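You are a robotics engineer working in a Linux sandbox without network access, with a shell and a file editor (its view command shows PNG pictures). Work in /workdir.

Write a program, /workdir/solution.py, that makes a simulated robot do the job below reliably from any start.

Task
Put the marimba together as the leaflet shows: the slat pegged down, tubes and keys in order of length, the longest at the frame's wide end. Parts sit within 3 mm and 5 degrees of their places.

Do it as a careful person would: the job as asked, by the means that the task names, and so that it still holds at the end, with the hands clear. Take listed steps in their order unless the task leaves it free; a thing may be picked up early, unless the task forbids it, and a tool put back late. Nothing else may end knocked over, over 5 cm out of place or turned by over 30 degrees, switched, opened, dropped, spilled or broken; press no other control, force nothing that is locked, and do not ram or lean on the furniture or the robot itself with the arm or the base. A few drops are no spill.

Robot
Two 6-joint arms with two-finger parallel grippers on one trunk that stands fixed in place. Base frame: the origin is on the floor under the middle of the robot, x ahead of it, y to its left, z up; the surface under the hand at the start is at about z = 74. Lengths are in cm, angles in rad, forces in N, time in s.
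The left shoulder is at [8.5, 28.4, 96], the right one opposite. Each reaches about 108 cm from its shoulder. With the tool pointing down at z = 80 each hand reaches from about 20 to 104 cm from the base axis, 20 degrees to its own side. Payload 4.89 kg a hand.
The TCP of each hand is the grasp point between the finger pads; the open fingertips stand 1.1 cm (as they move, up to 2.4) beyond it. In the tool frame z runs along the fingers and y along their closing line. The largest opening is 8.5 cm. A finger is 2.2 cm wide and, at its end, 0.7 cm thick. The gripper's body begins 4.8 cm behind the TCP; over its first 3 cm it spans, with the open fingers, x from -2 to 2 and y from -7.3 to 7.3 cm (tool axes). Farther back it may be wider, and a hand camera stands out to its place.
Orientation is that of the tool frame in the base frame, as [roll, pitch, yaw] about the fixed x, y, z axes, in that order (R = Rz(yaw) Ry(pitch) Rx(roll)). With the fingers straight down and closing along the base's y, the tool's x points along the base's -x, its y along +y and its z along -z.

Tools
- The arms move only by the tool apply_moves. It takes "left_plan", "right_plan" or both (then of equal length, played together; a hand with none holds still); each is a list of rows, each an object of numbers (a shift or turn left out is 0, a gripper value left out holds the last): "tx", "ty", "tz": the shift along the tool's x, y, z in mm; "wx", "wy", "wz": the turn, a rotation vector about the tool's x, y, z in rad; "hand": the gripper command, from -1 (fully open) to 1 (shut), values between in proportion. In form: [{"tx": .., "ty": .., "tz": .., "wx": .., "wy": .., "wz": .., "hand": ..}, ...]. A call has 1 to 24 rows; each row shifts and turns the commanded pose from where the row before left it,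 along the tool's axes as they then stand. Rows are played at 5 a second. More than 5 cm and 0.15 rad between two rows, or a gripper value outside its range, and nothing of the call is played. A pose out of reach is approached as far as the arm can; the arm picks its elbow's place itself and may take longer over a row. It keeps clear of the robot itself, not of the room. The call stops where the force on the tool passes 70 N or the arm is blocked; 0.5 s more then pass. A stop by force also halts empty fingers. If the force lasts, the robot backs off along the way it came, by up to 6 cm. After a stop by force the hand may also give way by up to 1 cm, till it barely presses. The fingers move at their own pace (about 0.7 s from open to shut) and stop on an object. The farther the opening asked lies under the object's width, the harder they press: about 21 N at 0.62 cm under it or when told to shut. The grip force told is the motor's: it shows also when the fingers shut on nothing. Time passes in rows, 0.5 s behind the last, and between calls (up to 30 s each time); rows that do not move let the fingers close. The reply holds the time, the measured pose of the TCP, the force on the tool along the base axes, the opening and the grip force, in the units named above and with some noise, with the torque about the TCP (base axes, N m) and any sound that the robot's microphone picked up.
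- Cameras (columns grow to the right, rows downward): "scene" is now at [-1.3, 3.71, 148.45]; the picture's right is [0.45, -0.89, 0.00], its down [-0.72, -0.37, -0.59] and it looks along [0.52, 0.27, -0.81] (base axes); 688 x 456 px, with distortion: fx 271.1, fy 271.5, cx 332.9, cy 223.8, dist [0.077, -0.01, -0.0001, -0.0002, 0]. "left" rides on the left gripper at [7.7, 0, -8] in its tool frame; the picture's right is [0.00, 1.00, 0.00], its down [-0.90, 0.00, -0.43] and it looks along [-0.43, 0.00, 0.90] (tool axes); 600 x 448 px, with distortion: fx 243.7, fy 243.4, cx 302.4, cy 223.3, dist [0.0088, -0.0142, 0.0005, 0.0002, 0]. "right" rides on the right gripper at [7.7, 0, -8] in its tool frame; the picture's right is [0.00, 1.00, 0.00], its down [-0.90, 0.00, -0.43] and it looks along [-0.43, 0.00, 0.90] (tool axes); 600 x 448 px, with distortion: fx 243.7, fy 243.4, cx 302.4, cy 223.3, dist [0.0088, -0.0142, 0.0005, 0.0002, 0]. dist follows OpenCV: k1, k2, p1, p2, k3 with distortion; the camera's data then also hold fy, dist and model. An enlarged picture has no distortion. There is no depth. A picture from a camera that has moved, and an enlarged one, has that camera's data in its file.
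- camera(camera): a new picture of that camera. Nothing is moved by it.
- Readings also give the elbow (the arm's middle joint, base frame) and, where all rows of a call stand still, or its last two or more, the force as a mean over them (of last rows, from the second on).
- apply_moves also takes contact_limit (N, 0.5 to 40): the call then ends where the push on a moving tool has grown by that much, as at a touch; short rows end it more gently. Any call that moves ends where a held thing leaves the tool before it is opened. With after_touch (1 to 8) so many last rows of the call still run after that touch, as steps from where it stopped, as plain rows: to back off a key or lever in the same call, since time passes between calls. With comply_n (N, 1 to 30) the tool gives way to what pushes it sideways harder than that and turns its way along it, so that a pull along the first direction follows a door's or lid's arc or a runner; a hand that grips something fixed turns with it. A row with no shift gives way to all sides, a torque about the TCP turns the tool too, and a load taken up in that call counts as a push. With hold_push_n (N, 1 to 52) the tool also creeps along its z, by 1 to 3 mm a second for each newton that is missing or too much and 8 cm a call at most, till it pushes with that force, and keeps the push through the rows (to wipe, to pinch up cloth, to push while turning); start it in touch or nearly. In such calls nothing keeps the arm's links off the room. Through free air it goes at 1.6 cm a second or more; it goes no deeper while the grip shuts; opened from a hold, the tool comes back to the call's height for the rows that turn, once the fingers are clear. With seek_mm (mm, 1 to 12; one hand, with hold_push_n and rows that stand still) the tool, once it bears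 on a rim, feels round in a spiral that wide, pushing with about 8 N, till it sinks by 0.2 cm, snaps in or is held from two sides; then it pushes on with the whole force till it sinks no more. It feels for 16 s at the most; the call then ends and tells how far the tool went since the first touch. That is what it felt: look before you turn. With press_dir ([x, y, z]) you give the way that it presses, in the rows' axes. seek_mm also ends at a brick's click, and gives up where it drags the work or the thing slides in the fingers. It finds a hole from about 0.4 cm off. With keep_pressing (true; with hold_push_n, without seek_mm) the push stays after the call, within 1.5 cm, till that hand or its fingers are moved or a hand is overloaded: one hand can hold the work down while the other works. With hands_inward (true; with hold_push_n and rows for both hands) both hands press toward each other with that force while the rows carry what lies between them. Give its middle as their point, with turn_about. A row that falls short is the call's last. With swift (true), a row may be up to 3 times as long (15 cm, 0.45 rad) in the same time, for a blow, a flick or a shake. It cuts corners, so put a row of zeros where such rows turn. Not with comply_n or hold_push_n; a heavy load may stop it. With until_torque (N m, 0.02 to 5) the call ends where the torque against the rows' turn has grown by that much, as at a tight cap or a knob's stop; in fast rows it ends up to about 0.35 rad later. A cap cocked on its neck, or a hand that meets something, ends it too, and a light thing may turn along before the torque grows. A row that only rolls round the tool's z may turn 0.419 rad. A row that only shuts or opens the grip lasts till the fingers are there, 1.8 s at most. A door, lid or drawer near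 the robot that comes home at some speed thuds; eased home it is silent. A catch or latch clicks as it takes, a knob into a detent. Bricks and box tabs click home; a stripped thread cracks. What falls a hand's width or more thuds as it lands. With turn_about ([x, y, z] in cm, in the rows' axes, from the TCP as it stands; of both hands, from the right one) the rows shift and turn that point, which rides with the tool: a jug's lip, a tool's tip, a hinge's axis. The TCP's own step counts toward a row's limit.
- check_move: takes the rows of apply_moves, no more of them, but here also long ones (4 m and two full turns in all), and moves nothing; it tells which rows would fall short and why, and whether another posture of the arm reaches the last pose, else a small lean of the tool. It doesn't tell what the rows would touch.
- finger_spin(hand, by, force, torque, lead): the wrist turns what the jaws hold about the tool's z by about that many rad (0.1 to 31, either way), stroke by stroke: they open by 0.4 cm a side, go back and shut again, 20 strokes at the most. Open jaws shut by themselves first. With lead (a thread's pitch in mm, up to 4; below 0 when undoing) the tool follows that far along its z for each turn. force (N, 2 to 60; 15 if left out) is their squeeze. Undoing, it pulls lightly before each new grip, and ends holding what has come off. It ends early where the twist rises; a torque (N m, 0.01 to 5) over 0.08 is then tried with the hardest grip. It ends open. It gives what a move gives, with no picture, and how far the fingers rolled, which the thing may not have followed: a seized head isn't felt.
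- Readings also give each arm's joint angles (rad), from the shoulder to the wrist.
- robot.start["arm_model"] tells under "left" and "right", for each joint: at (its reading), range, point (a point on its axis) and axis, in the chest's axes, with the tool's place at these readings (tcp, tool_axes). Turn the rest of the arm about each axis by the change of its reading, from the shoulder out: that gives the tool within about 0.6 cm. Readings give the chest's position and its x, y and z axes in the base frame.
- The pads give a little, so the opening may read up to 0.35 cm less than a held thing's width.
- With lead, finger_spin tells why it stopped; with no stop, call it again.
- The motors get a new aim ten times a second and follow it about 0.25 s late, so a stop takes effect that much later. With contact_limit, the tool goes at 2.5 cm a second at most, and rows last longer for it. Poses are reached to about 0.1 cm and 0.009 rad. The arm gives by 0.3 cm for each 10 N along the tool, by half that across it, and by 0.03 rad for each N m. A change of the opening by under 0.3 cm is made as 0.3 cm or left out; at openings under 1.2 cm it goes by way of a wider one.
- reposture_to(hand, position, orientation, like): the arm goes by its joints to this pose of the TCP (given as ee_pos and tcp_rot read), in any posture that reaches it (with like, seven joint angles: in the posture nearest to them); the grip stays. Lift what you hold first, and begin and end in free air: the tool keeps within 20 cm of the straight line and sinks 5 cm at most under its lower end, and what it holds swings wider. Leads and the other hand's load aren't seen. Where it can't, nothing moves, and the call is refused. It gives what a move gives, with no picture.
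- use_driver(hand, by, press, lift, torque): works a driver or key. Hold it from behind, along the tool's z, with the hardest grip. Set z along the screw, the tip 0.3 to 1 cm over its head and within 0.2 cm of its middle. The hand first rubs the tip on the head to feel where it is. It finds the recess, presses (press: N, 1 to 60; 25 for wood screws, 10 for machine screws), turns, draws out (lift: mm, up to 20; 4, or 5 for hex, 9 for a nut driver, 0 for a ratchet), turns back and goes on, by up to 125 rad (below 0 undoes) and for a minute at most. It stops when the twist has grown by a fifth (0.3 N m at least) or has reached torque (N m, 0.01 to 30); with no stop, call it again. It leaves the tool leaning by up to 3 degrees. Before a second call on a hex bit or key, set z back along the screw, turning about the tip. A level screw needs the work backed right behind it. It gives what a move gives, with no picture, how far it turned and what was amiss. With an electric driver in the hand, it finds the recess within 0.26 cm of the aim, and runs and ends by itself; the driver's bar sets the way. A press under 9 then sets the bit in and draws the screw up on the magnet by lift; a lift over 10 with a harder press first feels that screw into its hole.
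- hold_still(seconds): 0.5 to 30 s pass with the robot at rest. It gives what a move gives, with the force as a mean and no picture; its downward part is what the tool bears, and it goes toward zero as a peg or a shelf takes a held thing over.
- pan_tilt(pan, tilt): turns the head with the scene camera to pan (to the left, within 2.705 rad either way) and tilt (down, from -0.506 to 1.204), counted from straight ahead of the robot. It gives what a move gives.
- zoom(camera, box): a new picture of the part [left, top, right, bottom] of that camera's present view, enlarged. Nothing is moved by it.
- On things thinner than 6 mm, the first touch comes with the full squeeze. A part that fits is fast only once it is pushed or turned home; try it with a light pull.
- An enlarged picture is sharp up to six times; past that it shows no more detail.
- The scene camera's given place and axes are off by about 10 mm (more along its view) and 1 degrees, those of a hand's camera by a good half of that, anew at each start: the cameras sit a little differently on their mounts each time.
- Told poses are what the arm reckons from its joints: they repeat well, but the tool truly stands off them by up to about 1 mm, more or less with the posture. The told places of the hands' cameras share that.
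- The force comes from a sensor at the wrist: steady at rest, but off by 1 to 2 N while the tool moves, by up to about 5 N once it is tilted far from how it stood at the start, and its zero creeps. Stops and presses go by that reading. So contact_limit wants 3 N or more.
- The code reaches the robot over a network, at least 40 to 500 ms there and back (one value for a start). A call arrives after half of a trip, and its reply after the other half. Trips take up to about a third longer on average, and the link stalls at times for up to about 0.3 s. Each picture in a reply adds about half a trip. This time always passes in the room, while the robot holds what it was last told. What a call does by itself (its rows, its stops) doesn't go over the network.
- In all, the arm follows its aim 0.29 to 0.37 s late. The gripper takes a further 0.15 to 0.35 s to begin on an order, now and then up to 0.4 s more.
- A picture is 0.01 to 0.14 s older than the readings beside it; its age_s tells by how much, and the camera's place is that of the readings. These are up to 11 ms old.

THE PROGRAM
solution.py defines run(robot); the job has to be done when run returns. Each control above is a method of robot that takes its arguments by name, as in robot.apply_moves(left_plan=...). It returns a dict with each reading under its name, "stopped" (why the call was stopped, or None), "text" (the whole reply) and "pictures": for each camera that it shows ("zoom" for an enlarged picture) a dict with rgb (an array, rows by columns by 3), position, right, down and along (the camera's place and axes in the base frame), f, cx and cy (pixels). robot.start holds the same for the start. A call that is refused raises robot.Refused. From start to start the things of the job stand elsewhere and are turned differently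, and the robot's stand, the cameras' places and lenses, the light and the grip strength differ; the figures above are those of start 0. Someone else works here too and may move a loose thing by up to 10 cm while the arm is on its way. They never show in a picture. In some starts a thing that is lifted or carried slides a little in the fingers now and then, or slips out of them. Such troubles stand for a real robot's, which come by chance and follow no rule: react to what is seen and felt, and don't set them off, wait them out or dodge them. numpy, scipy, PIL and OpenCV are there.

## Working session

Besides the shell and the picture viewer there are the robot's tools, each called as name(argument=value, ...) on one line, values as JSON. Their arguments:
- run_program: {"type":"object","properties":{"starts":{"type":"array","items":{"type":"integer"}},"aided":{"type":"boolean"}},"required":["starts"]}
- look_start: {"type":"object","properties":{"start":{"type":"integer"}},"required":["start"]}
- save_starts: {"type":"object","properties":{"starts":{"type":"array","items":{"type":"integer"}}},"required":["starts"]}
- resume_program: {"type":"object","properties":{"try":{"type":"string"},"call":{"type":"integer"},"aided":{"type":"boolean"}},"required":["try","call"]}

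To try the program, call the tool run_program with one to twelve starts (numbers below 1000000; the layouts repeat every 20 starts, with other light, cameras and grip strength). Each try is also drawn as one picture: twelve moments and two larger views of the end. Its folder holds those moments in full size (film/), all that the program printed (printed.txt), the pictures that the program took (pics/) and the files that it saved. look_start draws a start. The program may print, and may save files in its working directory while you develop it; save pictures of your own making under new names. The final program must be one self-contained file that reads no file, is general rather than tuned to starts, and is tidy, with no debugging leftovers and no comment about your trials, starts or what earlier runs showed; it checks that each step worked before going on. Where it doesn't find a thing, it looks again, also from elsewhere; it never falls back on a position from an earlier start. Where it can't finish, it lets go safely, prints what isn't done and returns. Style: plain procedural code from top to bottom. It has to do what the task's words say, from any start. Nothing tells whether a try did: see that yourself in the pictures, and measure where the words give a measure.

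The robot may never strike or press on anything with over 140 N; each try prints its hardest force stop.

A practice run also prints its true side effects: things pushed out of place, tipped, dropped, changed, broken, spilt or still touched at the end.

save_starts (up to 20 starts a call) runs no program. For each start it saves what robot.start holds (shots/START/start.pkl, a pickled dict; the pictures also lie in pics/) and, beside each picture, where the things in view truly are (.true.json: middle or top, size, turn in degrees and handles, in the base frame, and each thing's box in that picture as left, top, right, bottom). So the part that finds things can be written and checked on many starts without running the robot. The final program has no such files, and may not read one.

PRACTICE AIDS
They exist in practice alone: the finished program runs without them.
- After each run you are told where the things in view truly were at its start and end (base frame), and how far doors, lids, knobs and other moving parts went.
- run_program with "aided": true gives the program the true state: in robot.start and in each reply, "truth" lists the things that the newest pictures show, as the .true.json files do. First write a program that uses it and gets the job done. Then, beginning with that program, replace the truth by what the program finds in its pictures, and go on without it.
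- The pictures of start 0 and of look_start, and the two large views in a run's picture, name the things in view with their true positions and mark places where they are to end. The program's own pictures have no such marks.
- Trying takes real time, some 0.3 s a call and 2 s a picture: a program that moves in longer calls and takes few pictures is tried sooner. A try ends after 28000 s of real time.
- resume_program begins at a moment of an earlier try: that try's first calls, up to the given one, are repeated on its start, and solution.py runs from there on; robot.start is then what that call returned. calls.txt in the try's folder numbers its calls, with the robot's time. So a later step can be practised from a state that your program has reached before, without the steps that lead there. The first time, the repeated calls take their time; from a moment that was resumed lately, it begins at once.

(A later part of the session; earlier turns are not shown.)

View /workdir/pics/a.jpg

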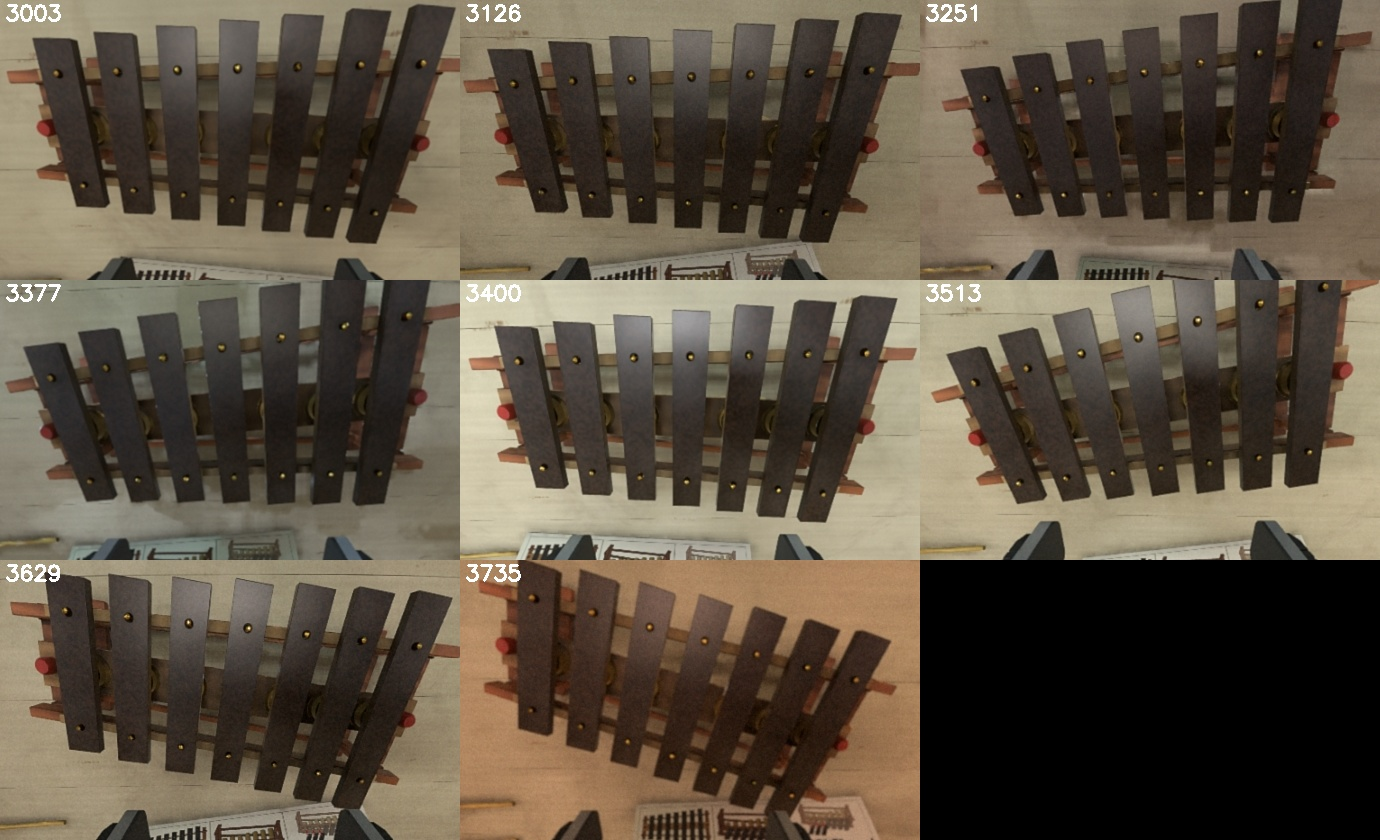

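```bash
cd /workdir; cmp solution.py dev/final_v3.py && echo same; wc -l solution.py; ls
```

```text
same
1886 solution.py
__pycache__
dev
lsstarts.py
pics
runs
shots
solution.py
start0
```

run_program(starts=[3841,3958,4016,4114,4205,4328,4407,4512])

```text
start 3841: the program ran to its end; ended at 1261 s after 621 calls; force stops 0; side effects: none; picture: runs/033_start3841/film.png
truly, at the start (base frame, cm): marimba frame middle [56.1, 20.7, 81.7], turned -89.0 degrees; tube slat middle [37.7, 18.9, 74.4], turned -79.0 degrees; slat peg middle [46.3, -20.3, 76.3], turned 78.0 degrees; slat peg middle [50.4, -25.6, 76.1], turned -45.0 degrees; longest bamboo tube middle [35.5, -5.4, 79.8], turned 26.0 degrees; longest marimba key middle [55.2, 53.0, 74.5], turned -177.0 degrees; second longest bamboo tube middle [32.5, 68.0, 79.3], turned 50.0 degrees; second longest marimba key middle [43.2, 57.7, 74.5], turned -9.0 degrees; third longest bamboo tube middle [43.7, -4.9, 78.9], turned -92.0 degrees; third longest marimba key middle [69.3, 54.5, 74.5], turned 147.0 degrees; middle bamboo tube middle [36.0, 48.6, 78.4], turned -168.0 degrees; middle marimba key middle [55.3, -12.2, 74.5], turned 1.0 degrees; third shortest bamboo tube middle [38.2, -16.5, 78.0], turned 17.0 degrees; third shortest marimba key middle [50.0, 51.3, 74.5], turned 1.0 degrees; second shortest bamboo tube middle [30.7, 56.9, 77.5], turned 19.0 degrees; second shortest marimba key middle [64.5, -15.3, 74.5], turned -169.0 degrees
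truly, at the end (base frame, cm): marimba frame middle [56.1, 20.7, 81.7], turned -89.0 degrees; tube slat middle [56.1, 20.8, 84.9], turned -89.0 degrees; slat peg middle [56.4, 2.3, 84.9], turned 78.0 degrees; slat peg middle [55.8, 39.1, 84.9], turned -14.0 degrees; longest bamboo tube middle [55.9, 35.2, 81.4], turned -3.0 degrees; longest marimba key middle [55.9, 35.1, 88.2], turned 91.0 degrees; second longest bamboo tube middle [56.0, 30.3, 81.8], turned 65.0 degrees; second longest marimba key middle [56.0, 30.3, 88.2], turned -89.0 degrees; third longest bamboo tube middle [56.1, 25.6, 82.3], turned -107.0 degrees; third longest marimba key middle [56.0, 25.5, 88.2], turned 91.0 degrees; middle bamboo tube middle [56.1, 20.7, 82.7], turned -156.0 degrees; middle marimba key middle [56.1, 20.6, 88.2], turned 91.0 degrees; third shortest bamboo tube middle [56.2, 15.9, 83.2], turned 5.0 degrees; third shortest marimba key middle [56.2, 15.8, 88.2], turned 91.0 degrees; second shortest bamboo tube middle [56.3, 11.2, 83.6], turned 25.0 degrees; second shortest marimba key middle [56.2, 11.1, 88.2], turned -89.0 degrees
The marimba is put together.

start 3958: the program ran to its end; ended at 1175 s after 602 calls; force stops 0; side effects: none; picture: runs/033_start3958/film.png
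truly, at the start (base frame, cm): marimba frame middle [50.6, 20.9, 81.7], turned -95.0 degrees; tube slat middle [34.8, 20.8, 74.4], turned -89.0 degrees; slat peg middle [44.7, -16.3, 76.3], turned -85.0 degrees; slat peg middle [50.7, -22.3, 76.1], turned 57.0 degrees; longest bamboo tube middle [32.0, -3.8, 79.8], turned 138.0 degrees; longest marimba key middle [57.9, 57.4, 74.5], turned 2.0 degrees; second longest bamboo tube middle [33.5, 62.7, 79.3], turned 150.0 degrees; second longest marimba key middle [44.2, 54.3, 74.5], turned 3.0 degrees; third longest bamboo tube middle [34.6, -10.1, 78.9], turned 113.0 degrees; third longest marimba key middle [69.5, 50.0, 74.5], turned 29.0 degrees; middle bamboo tube middle [34.7, 46.1, 78.4], turned 57.0 degrees; middle marimba key middle [59.8, -16.8, 74.5], turned 9.0 degrees; third shortest bamboo tube middle [32.4, -25.8, 78.0], turned -138.0 degrees; third shortest marimba key middle [51.6, 53.3, 74.5], turned -3.0 degrees; second shortest bamboo tube middle [30.9, 52.7, 77.5], turned -79.0 degrees; second shortest marimba key middle [71.8, -4.0, 74.5], turned -57.0 degrees
truly, at the end (base frame, cm): marimba frame middle [50.7, 20.9, 81.7], turned -95.0 degrees; tube slat middle [50.7, 21.0, 84.9], turned -95.0 degrees; slat peg middle [49.1, 2.6, 84.9], turned -106.0 degrees; slat peg middle [52.2, 39.3, 84.9], turned 74.0 degrees; longest bamboo tube middle [51.9, 35.3, 81.4], turned 120.0 degrees; longest marimba key middle [51.9, 35.2, 88.2], turned -95.0 degrees; second longest bamboo tube middle [51.4, 30.5, 81.8], turned 175.0 degrees; second longest marimba key middle [51.5, 30.5, 88.2], turned -95.0 degrees; third longest bamboo tube middle [51.1, 25.8, 82.3], turned 93.0 degrees; third longest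 marimba key middle [51.0, 25.7, 88.2], turned 85.0 degrees; middle bamboo tube middle [50.7, 21.1, 82.7], turned 67.0 degrees; middle marimba key middle [50.7, 20.9, 88.2], turned 85.0 degrees; third shortest bamboo tube middle [50.3, 16.2, 83.2], turned -113.0 degrees; third shortest marimba key middle [50.3, 16.2, 88.2], turned 85.0 degrees; second shortest bamboo tube middle [49.9, 11.5, 83.6], turned -57.0 degrees; second shortest marimba key middle [49.9, 11.4, 88.2], turned -95.0 degrees
The marimba is put together.

start 4016: the program ran to its end; ended at 1176 s after 594 calls; force stops 0; side effects: none; picture: runs/033_start4016/film.png
truly, at the start (base frame, cm): marimba frame middle [54.0, 15.3, 81.7], turned -86.0 degrees; tube slat middle [33.5, 11.0, 74.4], turned -92.0 degrees; slat peg middle [42.9, -16.1, 76.1], turned -14.0 degrees; slat peg middle [40.2, -34.8, 76.1], turned -109.0 degrees; longest bamboo tube middle [31.0, -12.4, 79.8], turned -95.0 degrees; longest marimba key middle [58.0, 48.9, 74.5], turned -18.0 degrees; second longest bamboo tube middle [35.8, 57.3, 79.3], turned 159.0 degrees; second longest marimba key middle [44.3, 47.8, 74.5], turned -1.0 degrees; third longest bamboo tube middle [41.0, -9.1, 78.9], turned 23.0 degrees; third longest marimba key middle [74.0, 55.9, 74.5], turned 146.0 degrees; middle bamboo tube middle [34.9, 37.1, 78.4], turned 1.0 degrees; middle marimba key middle [55.4, -19.1, 74.5], turned -1.0 degrees; third shortest bamboo tube middle [35.3, -27.1, 78.0], turned 94.0 degrees; third shortest marimba key middle [49.7, 50.7, 74.5], turned 4.0 degrees; second shortest bamboo tube middle [30.7, 43.9, 77.5], turned -2.0 degrees; second shortest marimba key middle [66.9, -17.0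, 74.5], turned 67.0 degrees
truly, at the end (base frame, cm): marimba frame middle [54.1, 15.2, 81.7], turned -86.0 degrees; tube slat middle [54.0, 15.2, 84.9], turned -86.0 degrees; slat peg middle [52.9, 33.6, 84.9], turned 13.0 degrees; slat peg middle [55.2, -3.2, 84.9], turned -75.0 degrees; longest bamboo tube middle [53.1, 29.5, 81.4], turned -121.0 degrees; longest marimba key middle [53.0, 29.5, 88.2], turned -86.0 degrees; second longest bamboo tube middle [53.3, 24.7, 81.8], turned 177.0 degrees; second longest marimba key middle [53.4, 24.8, 88.2], turned -86.0 degrees; third longest bamboo tube middle [53.7, 20.0, 82.3], turned 14.0 degrees; third longest marimba key middle [53.8, 20.0, 88.2], turned 94.0 degrees; middle marimba key middle [54.1, 15.2, 88.2], turned -86.0 degrees; third shortest bamboo tube middle [54.3, 10.3, 83.2], turned 112.0 degrees; third shortest marimba key middle [54.3, 10.4, 88.2], turned -86.0 degrees; second shortest bamboo tube middle [54.7, 5.6, 83.6], turned -60.0 degrees; second shortest marimba key middle [54.7, 5.6, 88.2], turned 94.0 degrees; shortest bamboo tube middle [55.0, 0.9, 84.1], turned -109.0 degrees
The marimba is put together.

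start 4114: the program ran to its end; ended at 1238 s after 575 calls; force stops 0; side effects: none; picture: runs/033_start4114/film.png
truly, at the start (base frame, cm): marimba frame middle [49.9, 21.4, 81.7], turned -94.0 degrees; tube slat middle [32.9, 17.6, 74.4], turned -91.0 degrees; slat peg middle [37.3, -15.4, 76.3], turned -102.0 degrees; slat peg middle [37.0, -32.8, 76.1], turned -175.0 degrees; longest bamboo tube middle [29.5, -7.5, 79.8], turned -141.0 degrees; longest marimba key middle [52.6, 56.1, 74.5], turned -9.0 degrees; second longest bamboo tube middle [31.1, 59.2, 79.3], turned 131.0 degrees; second longest marimba key middle [38.4, 54.6, 74.5], turned 5.0 degrees; third longest bamboo tube middle [38.2, -8.1, 78.9], turned -23.0 degrees; third longest marimba key middle [64.6, 58.2, 74.5], turned 179.0 degrees; middle bamboo tube middle [28.4, 41.2, 78.4], turned 97.0 degrees; middle marimba key middle [51.6, -11.4, 74.5], turned -11.0 degrees; third shortest bamboo tube middle [27.1, -20.4, 78.0], turned -94.0 degrees; third shortest marimba key middle [45.1, 54.0, 74.5], turned 3.0 degrees; second shortest bamboo tube middle [29.6, 48.3, 77.5], turned 136.0 degrees; second shortest marimba key middle [60.1, -9.1, 74.5], turned 168.0 degrees
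truly, at the end (base frame, cm): marimba frame middle [49.9, 21.4, 81.7], turned -94.0 degrees; tube slat middle [50.0, 21.5, 84.9], turned -94.0 degrees; slat peg middle [51.3, 39.8, 84.9], turned -30.0 degrees; slat peg middle [48.6, 3.1, 84.9], turned -105.0 degrees; longest bamboo tube middle [50.9, 35.9, 81.4], turned -164.0 degrees; longest marimba key middle [51.0, 35.8, 88.2], turned -94.0 degrees; second longest bamboo tube middle [50.7, 31.0, 81.8], turned 158.0 degrees; second longest marimba key middle [50.6, 31.0, 88.2], turned -94.0 degrees; third longest bamboo tube middle [50.3, 26.3, 82.3], turned -42.0 degrees; third longest marimba key middle [50.2, 26.2, 88.2], turned 86.0 degrees; middle bamboo tube middle [50.0, 21.4, 82.7], turned 123.0 degrees; middle marimba key middle [50.0, 21.4, 88.2], turned -95.0 degrees; third shortest bamboo tube middle [49.6, 16.7, 83.2], turned -68.0 degrees; third shortest marimba key middle [49.6, 16.6, 88.2], turned 86.0 degrees; second shortest bamboo tube middle [49.3, 11.8, 83.6], turned 162.0 degrees; second shortest marimba key middle [49.3, 11.8, 88.2], turned 86.0 degrees
The marimba is put together.

start 4205: the program ran to its end; ended at 1253 s after 604 calls; force stops 0; side effects: none; picture: runs/033_start4205/film.png
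truly, at the start (base frame, cm): marimba frame middle [55.8, 13.1, 81.7], turned -88.0 degrees; tube slat middle [37.0, 14.8, 74.4], turned -103.0 degrees; slat peg middle [44.3, -18.6, 76.3], turned -88.0 degrees; slat peg middle [59.4, -32.5, 76.1], turned 130.0 degrees; longest bamboo tube middle [35.3, -18.2, 79.8], turned 125.0 degrees; longest marimba key middle [54.7, 47.8, 74.5], turned 1.0 degrees; second longest bamboo tube middle [35.4, 58.3, 79.3], turned -22.0 degrees; second longest marimba key middle [42.4, 47.7, 74.5], turned 7.0 degrees; third longest bamboo tube middle [44.2, -12.5, 78.9], turned -94.0 degrees; third longest marimba key middle [74.6, 50.7, 74.5], turned 103.0 degrees; middle bamboo tube middle [35.8, 39.0, 78.4], turned -159.0 degrees; middle marimba key middle [57.3, -18.6, 74.5], turned 11.0 degrees; third shortest bamboo tube middle [38.5, -35.0, 78.0], turned -35.0 degrees; third shortest marimba key middle [48.9, 50.0, 74.5], turned -1.0 degrees; second shortest bamboo tube middle [32.5, 51.7, 77.5], turned -93.0 degrees; second shortest marimba key middle [66.1, -21.1, 74.5], turned -180.0 degrees
truly, at the end (base frame, cm): marimba frame middle [55.8, 13.1, 81.7], turned -88.0 degrees; tube slat middle [55.9, 13.1, 84.9], turned -88.0 degrees; slat peg middle [55.1, 31.5, 84.9], turned -41.0 degrees; slat peg middle [56.6, -5.3, 84.9], turned 147.0 degrees; longest bamboo tube middle [55.3, 27.6, 81.4], turned 92.0 degrees; longest marimba key middle [55.3, 27.5, 88.2], turned -88.0 degrees; second longest bamboo tube middle [55.5, 22.8, 81.8], turned 10.0 degrees; second longest marimba key middle [55.4, 22.7, 88.2], turned -88.0 degrees; third longest bamboo tube middle [55.7, 17.9, 82.3], turned -107.0 degrees; third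 longest marimba key middle [55.7, 17.9, 88.2], turned 92.0 degrees; middle bamboo tube middle [55.9, 13.1, 82.7], turned -142.0 degrees; middle marimba key middle [55.8, 13.1, 88.2], turned 92.0 degrees; third shortest bamboo tube middle [56.1, 8.3, 83.2], turned -58.0 degrees; third shortest marimba key middle [56.1, 8.3, 88.2], turned -88.0 degrees; second shortest bamboo tube middle [56.3, 3.5, 83.6], turned -82.0 degrees; second shortest marimba key middle [56.2, 3.5, 88.2], turned 92.0 degrees
The marimba is put together.

start 4328: the program ran to its end; ended at 1374 s after 628 calls; force stops 0; side effects: none; picture: runs/033_start4328/film.png
truly, at the start (base frame, cm): marimba frame middle [55.9, 25.9, 81.7], turned -96.0 degrees; tube slat middle [37.9, 27.3, 74.4], turned -94.0 degrees; slat peg middle [49.4, -8.5, 76.3], turned -93.0 degrees; slat peg middle [44.1, -14.3, 76.1], turned 171.0 degrees; longest bamboo tube middle [39.9, -0.2, 79.8], turned -108.0 degrees; longest marimba key middle [61.0, 61.6, 74.5], turned -7.0 degrees; second longest bamboo tube middle [32.3, 62.4, 79.3], turned -144.0 degrees; second longest marimba key middle [47.4, 61.3, 74.5], turned -8.0 degrees; third longest bamboo tube middle [51.0, 1.2, 78.9], turned 17.0 degrees; third longest marimba key middle [75.3, 60.6, 74.5], turned 2.0 degrees; middle bamboo tube middle [40.9, 52.3, 78.4], turned -74.0 degrees; middle marimba key middle [62.1, -9.7, 74.5], turned 8.0 degrees; third shortest bamboo tube middle [47.0, -21.3, 78.0], turned 112.0 degrees; third shortest marimba key middle [54.0, 58.7, 74.5], turned -2.0 degrees; second shortest bamboo tube middle [38.9, 63.3, 77.5], turned -77.0 degrees; second shortest marimba key middle [72.7, -13.6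, 74.5], turned 23.0 degrees
truly, at the end (base frame, cm): marimba frame middle [55.9, 26.0, 81.7], turned -96.0 degrees; tube slat middle [55.9, 26.0, 84.9], turned -96.0 degrees; slat peg middle [54.0, 7.7, 84.9], turned -148.0 degrees; slat peg middle [57.8, 44.3, 84.9], turned -147.0 degrees; longest bamboo tube middle [57.4, 40.3, 81.4], turned -131.0 degrees; longest marimba key middle [57.5, 40.3, 88.2], turned -96.0 degrees; second longest bamboo tube middle [56.8, 35.4, 81.8], turned -121.0 degrees; second longest marimba key middle [56.8, 35.5, 88.2], turned -96.0 degrees; third longest bamboo tube middle [56.4, 30.7, 82.3], turned 12.0 degrees; third longest marimba key middle [56.4, 30.7, 88.2], turned 84.0 degrees; middle bamboo tube middle [55.9, 26.0, 82.7], turned -64.0 degrees; middle marimba key middle [55.9, 25.9, 88.2], turned 84.0 degrees; third shortest bamboo tube middle [55.3, 21.1, 83.2], turned 135.0 degrees; third shortest marimba key middle [55.3, 21.2, 88.2], turned 84.0 degrees; second shortest bamboo tube middle [54.8, 16.4, 83.6], turned -83.0 degrees; second shortest marimba key middle [54.8, 16.4, 88.2], turned 84.0 degrees
The marimba is put together.

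start 4407: the program ran to its end; ended at 1149 s after 608 calls; force stops 0; side effects: none; picture: runs/033_start4407/film.png
truly, at the start (base frame, cm): marimba frame middle [61.8, 20.1, 81.7], turned -74.0 degrees; tube slat middle [41.5, 22.5, 74.4], turned -93.0 degrees; slat peg middle [45.3, -15.9, 76.1], turned -95.0 degrees; slat peg middle [58.0, -32.8, 76.1], turned -13.0 degrees; longest bamboo tube middle [42.3, -6.8, 79.8], turned 49.0 degrees; longest marimba key middle [61.0, 54.5, 74.5], turned 0.0 degrees; second longest bamboo tube middle [38.3, 68.0, 79.3], turned 31.0 degrees; second longest marimba key middle [48.6, 59.8, 74.5], turned 179.0 degrees; third longest bamboo tube middle [49.0, -5.8, 78.9], turned -158.0 degrees; third longest marimba key middle [79.6, 54.4, 74.5], turned 94.0 degrees; middle bamboo tube middle [36.4, 48.7, 78.4], turned -99.0 degrees; middle marimba key middle [62.0, -12.3, 74.5], turned -4.0 degrees; third shortest bamboo tube middle [41.1, -20.8, 78.0], turned 177.0 degrees; third shortest marimba key middle [54.9, 57.1, 74.5], turned 177.0 degrees; second shortest bamboo tube middle [41.9, 60.8, 77.5], turned -42.0 degrees; second shortest marimba key middle [70.5, -14.7, 74.5], turned 11.0 degrees
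truly, at the end (base frame, cm): marimba frame middle [61.8, 20.1, 81.7], turned -74.0 degrees; tube slat middle [61.7, 20.0, 84.9], turned -74.0 degrees; slat peg middle [56.8, 37.8, 84.9], turned -49.0 degrees; slat peg middle [66.7, 2.3, 84.9], turned 19.0 degrees; longest bamboo tube middle [57.8, 33.9, 81.4], turned 19.0 degrees; longest marimba key middle [57.8, 33.9, 88.2], turned -74.0 degrees; second longest bamboo tube middle [59.1, 29.3, 81.8], turned 61.0 degrees; second longest marimba key middle [59.2, 29.3, 88.2], turned 106.0 degrees; third longest bamboo tube middle [60.4, 24.6, 82.3], turned -151.0 degrees; third longest marimba key middle [60.5, 24.7, 88.2], turned 106.0 degrees; middle bamboo tube middle [61.7, 20.1, 82.7], turned -69.0 degrees; middle marimba key middle [61.8, 20.1, 88.2], turned -74.0 degrees; third shortest bamboo tube middle [63.0, 15.3, 83.2], turned 143.0 degrees; third shortest marimba key middle [63.0, 15.4, 88.2], turned 106.0 degrees; second shortest bamboo tube middle [64.3, 10.7, 83.6], turned -33.0 degrees; second shortest marimba key middle [64.3, 10.8, 88.2], turned -74.0 degrees
The marimba is put together.

start 4512: the program ran to its end; ended at 1360 s after 588 calls; force stops 0; side effects: none; picture: runs/033_start4512/film.png
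truly, at the start (base frame, cm): marimba frame middle [60.9, 30.2, 81.7], turned -89.0 degrees; tube slat middle [38.9, 30.7, 74.4], turned -86.0 degrees; slat peg middle [45.0, -12.1, 76.1], turned -63.0 degrees; slat peg middle [51.8, -21.9, 76.1], turned 30.0 degrees; longest bamboo tube middle [41.0, 2.6, 79.8], turned 7.0 degrees; longest marimba key middle [60.2, 71.6, 74.5], turned -176.0 degrees; second longest bamboo tube middle [47.7, 81.0, 79.3], turned 70.0 degrees; second longest marimba key middle [46.9, 61.2, 74.5], turned -5.0 degrees; third longest bamboo tube middle [48.4, 5.0, 78.9], turned 167.0 degrees; third longest marimba key middle [76.4, 71.3, 74.5], turned 173.0 degrees; middle bamboo tube middle [37.2, 53.8, 78.4], turned -93.0 degrees; middle marimba key middle [65.6, -9.9, 74.5], turned 171.0 degrees; third shortest bamboo tube middle [40.6, -18.3, 78.0], turned -56.0 degrees; third shortest marimba key middle [53.6, 66.9, 74.5], turned -6.0 degrees; second shortest bamboo tube middle [38.5, 67.7, 77.5], turned -152.0 degrees; second shortest marimba key middle [73.6, 2.9, 74.5], turned 180.0 degrees
truly, at the end (base frame, cm): marimba frame middle [60.9, 30.2, 81.7], turned -89.0 degrees; tube slat middle [61.0, 30.1, 84.9], turned -89.0 degrees; slat peg middle [61.2, 11.8, 84.9], turned -99.0 degrees; slat peg middle [60.7, 48.5, 84.9], turned 55.0 degrees; longest bamboo tube middle [60.7, 44.5, 81.4], turned -5.0 degrees; longest marimba key middle [60.8, 44.6, 88.2], turned 91.0 degrees; second longest bamboo tube middle [60.9, 39.7, 81.8], turned 100.0 degrees; second longest marimba key middle [60.8, 39.8, 88.2], turned -89.0 degrees; third longest bamboo tube middle [61.0, 35.0, 82.3], turned 138.0 degrees; third longest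 marimba key middle [61.0, 34.9, 88.2], turned 91.0 degrees; middle bamboo tube middle [61.1, 30.1, 82.7], turned -84.0 degrees; middle marimba key middle [61.0, 30.2, 88.2], turned 91.0 degrees; third shortest bamboo tube middle [61.1, 25.4, 83.2], turned -65.0 degrees; third shortest marimba key middle [61.0, 25.4, 88.2], turned -89.0 degrees; second shortest bamboo tube middle [61.2, 20.5, 83.6], turned -154.0 degrees; second shortest marimba key middle [61.0, 20.6, 88.2], turned 91.0 degrees
The marimba is put together.
```

```bash
cd /workdir; cat dev/t19.py; cd dev; python3 t19.py 033; ls ../runs/033_start3841 ../runs/033_start3841/film; head -c 1500 ../runs/033_start3841/calls.txt; for d in ../runs/03[23]_*; do echo $d $(cat $d/printed.txt | tr '\n' '|'); done
```

```text
import glob,sys,numpy as np,cv2
ims=[]
for d in sorted(glob.glob(f'/workdir/runs/{sys.argv[1]}*')):
    f=sorted(glob.glob(d+'/pics/*.png')+glob.glob(d+'/pics/*.jpg'))[-1]; im=cv2.imread(f)[20:300,70:530].copy()
    cv2.putText(im,d.split('start')[-1],(5,20),0,.7,(255,255,255),2); ims.append(im)
while len(ims)%3: ims.append(0*ims[0])
cv2.imwrite('/workdir/pics/a.jpg',np.vstack([np.hstack(ims[i:i+3]) for i in range(0,len(ims),3)]))
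../runs/033_start3841:
calls.txt
film
film.png
pics
printed.txt
solution.py

../runs/033_start3841/film:
00_0s.png
01_52s.png
02_123s.png
03_160s.png
04_225s.png
05_313s.png
06_435s.png
07_599s.png
08_825s.png
09_965s.png
10_1128s.png
11_1261s.png
1 4.1 s apply_moves
2 7.0 s apply_moves
3 7.1 s camera
4 17.8 s apply_moves
5 17.9 s camera
6 23.3 s apply_moves
7 23.4 s camera
8 27.2 s apply_moves
9 27.3 s camera
10 36.3 s apply_moves
11 36.4 s camera
12 39.9 s apply_moves
13 40.0 s camera
14 43.2 s apply_moves
15 43.3 s camera
16 46.6 s apply_moves
17 52.1 s apply_moves
18 53.4 s apply_moves
19 53.5 s camera
20 57.4 s apply_moves
21 57.5 s camera
22 62.9 s apply_moves
23 63.0 s camera
24 66.8 s apply_moves
25 66.9 s camera
26 76.0 s apply_moves
27 76.2 s camera
28 79.6 s apply_moves
29 79.7 s camera
30 82.9 s apply_moves
31 83.0 s camera
32 113.4 s apply_moves
33 118.3 s apply_moves
34 118.4 s camera
35 123.4 s apply_moves
36 123.5 s camera
37 129.4 s apply_moves
38 134.9 s apply_moves
39 135.0 s camera
40 142.6 s apply_moves
41 142.7 s camera
42 144.2 s apply_moves
43 148.2 s apply_moves
44 148.3 s camera
45 149.8 s apply_moves
46 151.1 s apply_moves
47 153.2 s apply_moves
48 155.3 s apply_moves
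49 157.3 s apply_moves
50 159.6 s apply_moves
51 159.7 s camera
52 162.8 s apply_moves
53 162.9 s camera
54 164.6 s apply_moves
55 168.3 s apply_moves
56 169.6 s apply_moves
57 169.7 s camera
58 171.4 s apply_moves
59 172.7 s apply_moves
60 174.0 s apply_moves
61 175.3 s apply_moves
62 177.9 s apply_moves
63 178.0 s camera
64 180.2 s apply_moves
65 182.9 s apply_moves
66 183.0 s camera
67 188.8 s apply_moves
68 190.5 s apply_moves
69 195.0 s apply_moves
70 195.1 s camera
71 201.1 s apply_moves
72 201.2 s camera
73 202.8 s apply_../runs/032_start3003 The marimba is put together.|
../runs/032_start3126 The marimba is put together.|
../runs/032_start3251 The marimba is put together.|
../runs/032_start3377 The marimba is put together.|
../runs/032_start3400 The marimba is put together.|
../runs/032_start3513 The marimba is put together.|
../runs/032_start3629 The marimba is put together.|
../runs/032_start3735 The marimba is put together.|
../runs/033_start3841 The marimba is put together.|
../runs/033_start3958 The marimba is put together.|
../runs/033_start4016 The marimba is put together.|
../runs/033_start4114 The marimba is put together.|
../runs/033_start4205 The marimba is put together.|
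../runs/033_start4328 The marimba is put together.|
../runs/033_start4407 The marimba is put together.|
../runs/033_start4512 The marimba is put together.|
```

View /workdir/pics/a.jpg

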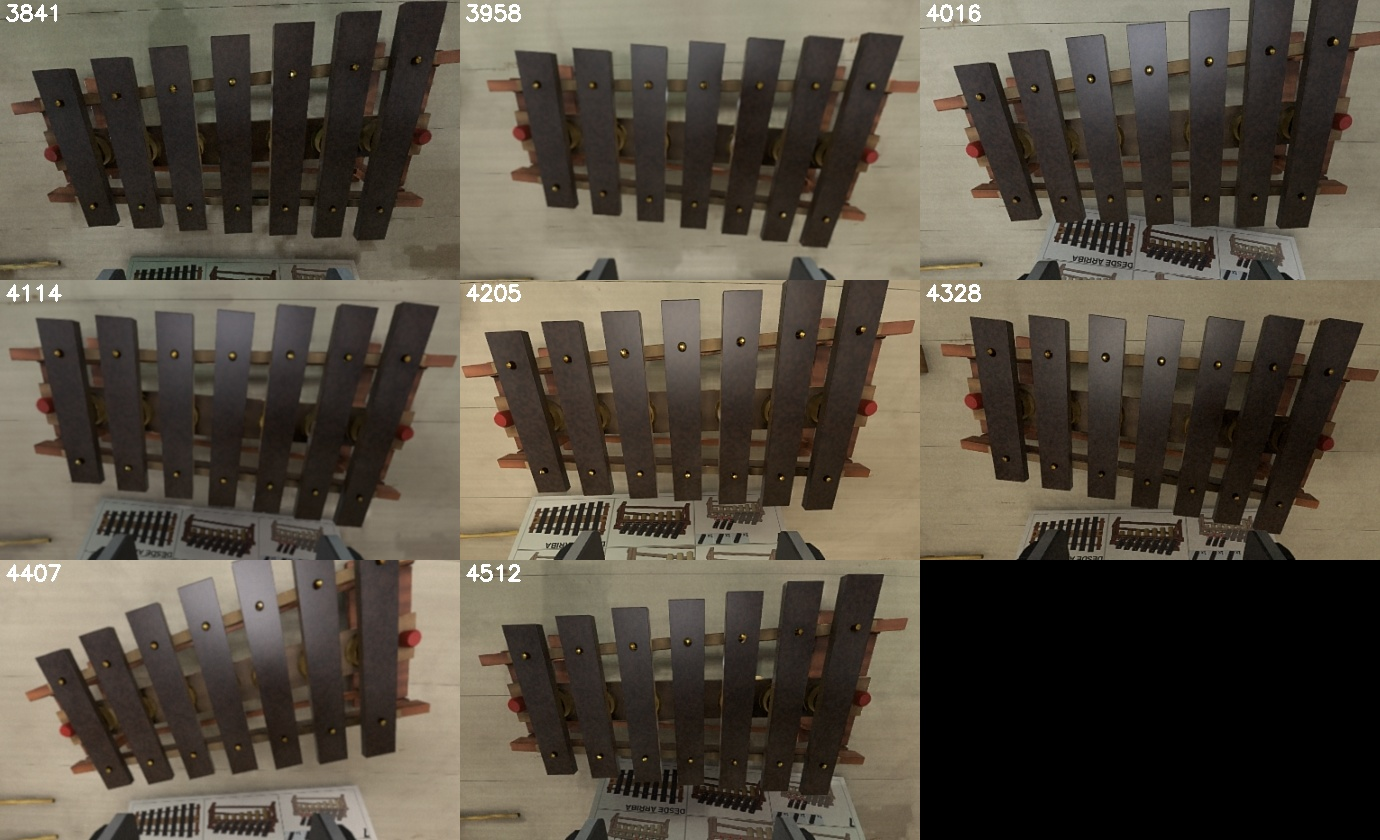

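```bash
cd /workdir; cat runs/03[23]_*/calls.txt | cut -d' ' -f4- | sort | uniq -c | sort -rn | head -20; for d in runs/03[23]_*; do echo $d $(wc -l < $d/calls.txt) $(ls $d/pics/*.png $d/pics/*.jpg 2>/dev/null | wc -l) $(tail -1 $d/calls.txt); done; ls runs/033_start3841/pics | head -5; python3 -c "
import cv2;print(cv2.imread('runs/033_start3841/film.png').shape)"; f=$(ls runs/033_start3841/pics/*.json | head -1); cat $f | head -c 800
```

```text
   6389 apply_moves
   1998 camera
   1161 hold_still
runs/032_start3003 564 128 564 1337.8 s apply_moves
runs/032_start3126 565 125 565 1182.2 s hold_still
runs/032_start3251 637 130 637 1214.2 s hold_still
runs/032_start3377 605 128 605 1190.2 s hold_still
runs/032_start3400 610 125 610 1231.6 s hold_still
runs/032_start3513 600 130 600 1202.3 s hold_still
runs/032_start3629 599 129 599 1201.1 s hold_still
runs/032_start3735 548 124 548 1176.7 s apply_moves
runs/033_start3841 621 136 621 1261.4 s hold_still
runs/033_start3958 602 126 602 1175.3 s apply_moves
runs/033_start4016 594 124 594 1175.7 s hold_still
runs/033_start4114 575 125 575 1237.5 s hold_still
runs/033_start4205 604 125 604 1253.1 s hold_still
runs/033_start4328 628 133 628 1373.4 s hold_still
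runs/033_start4407 608 125 608 1149.5 s hold_still
runs/033_start4512 588 133 588 1359.5 s apply_moves
000_left.json
000_left.png
000_right.json
000_right.png
000_scene.json
(1000, 1280, 3)
{"position": [45.37, 18.01, 115.23], "right": [0.0007, 1.0, 0.0001], "down": [0.9027, -0.0007, 0.4304], "along": [0.4304, -0.0002, -0.9027], "f": 243.7, "cx": 302.4, "cy": 223.3, "fy": 243.4, "dist": [0.0088, -0.0142, 0.0005, 0.0002, 0], "model": "radial", "age_s": 0.046}
```

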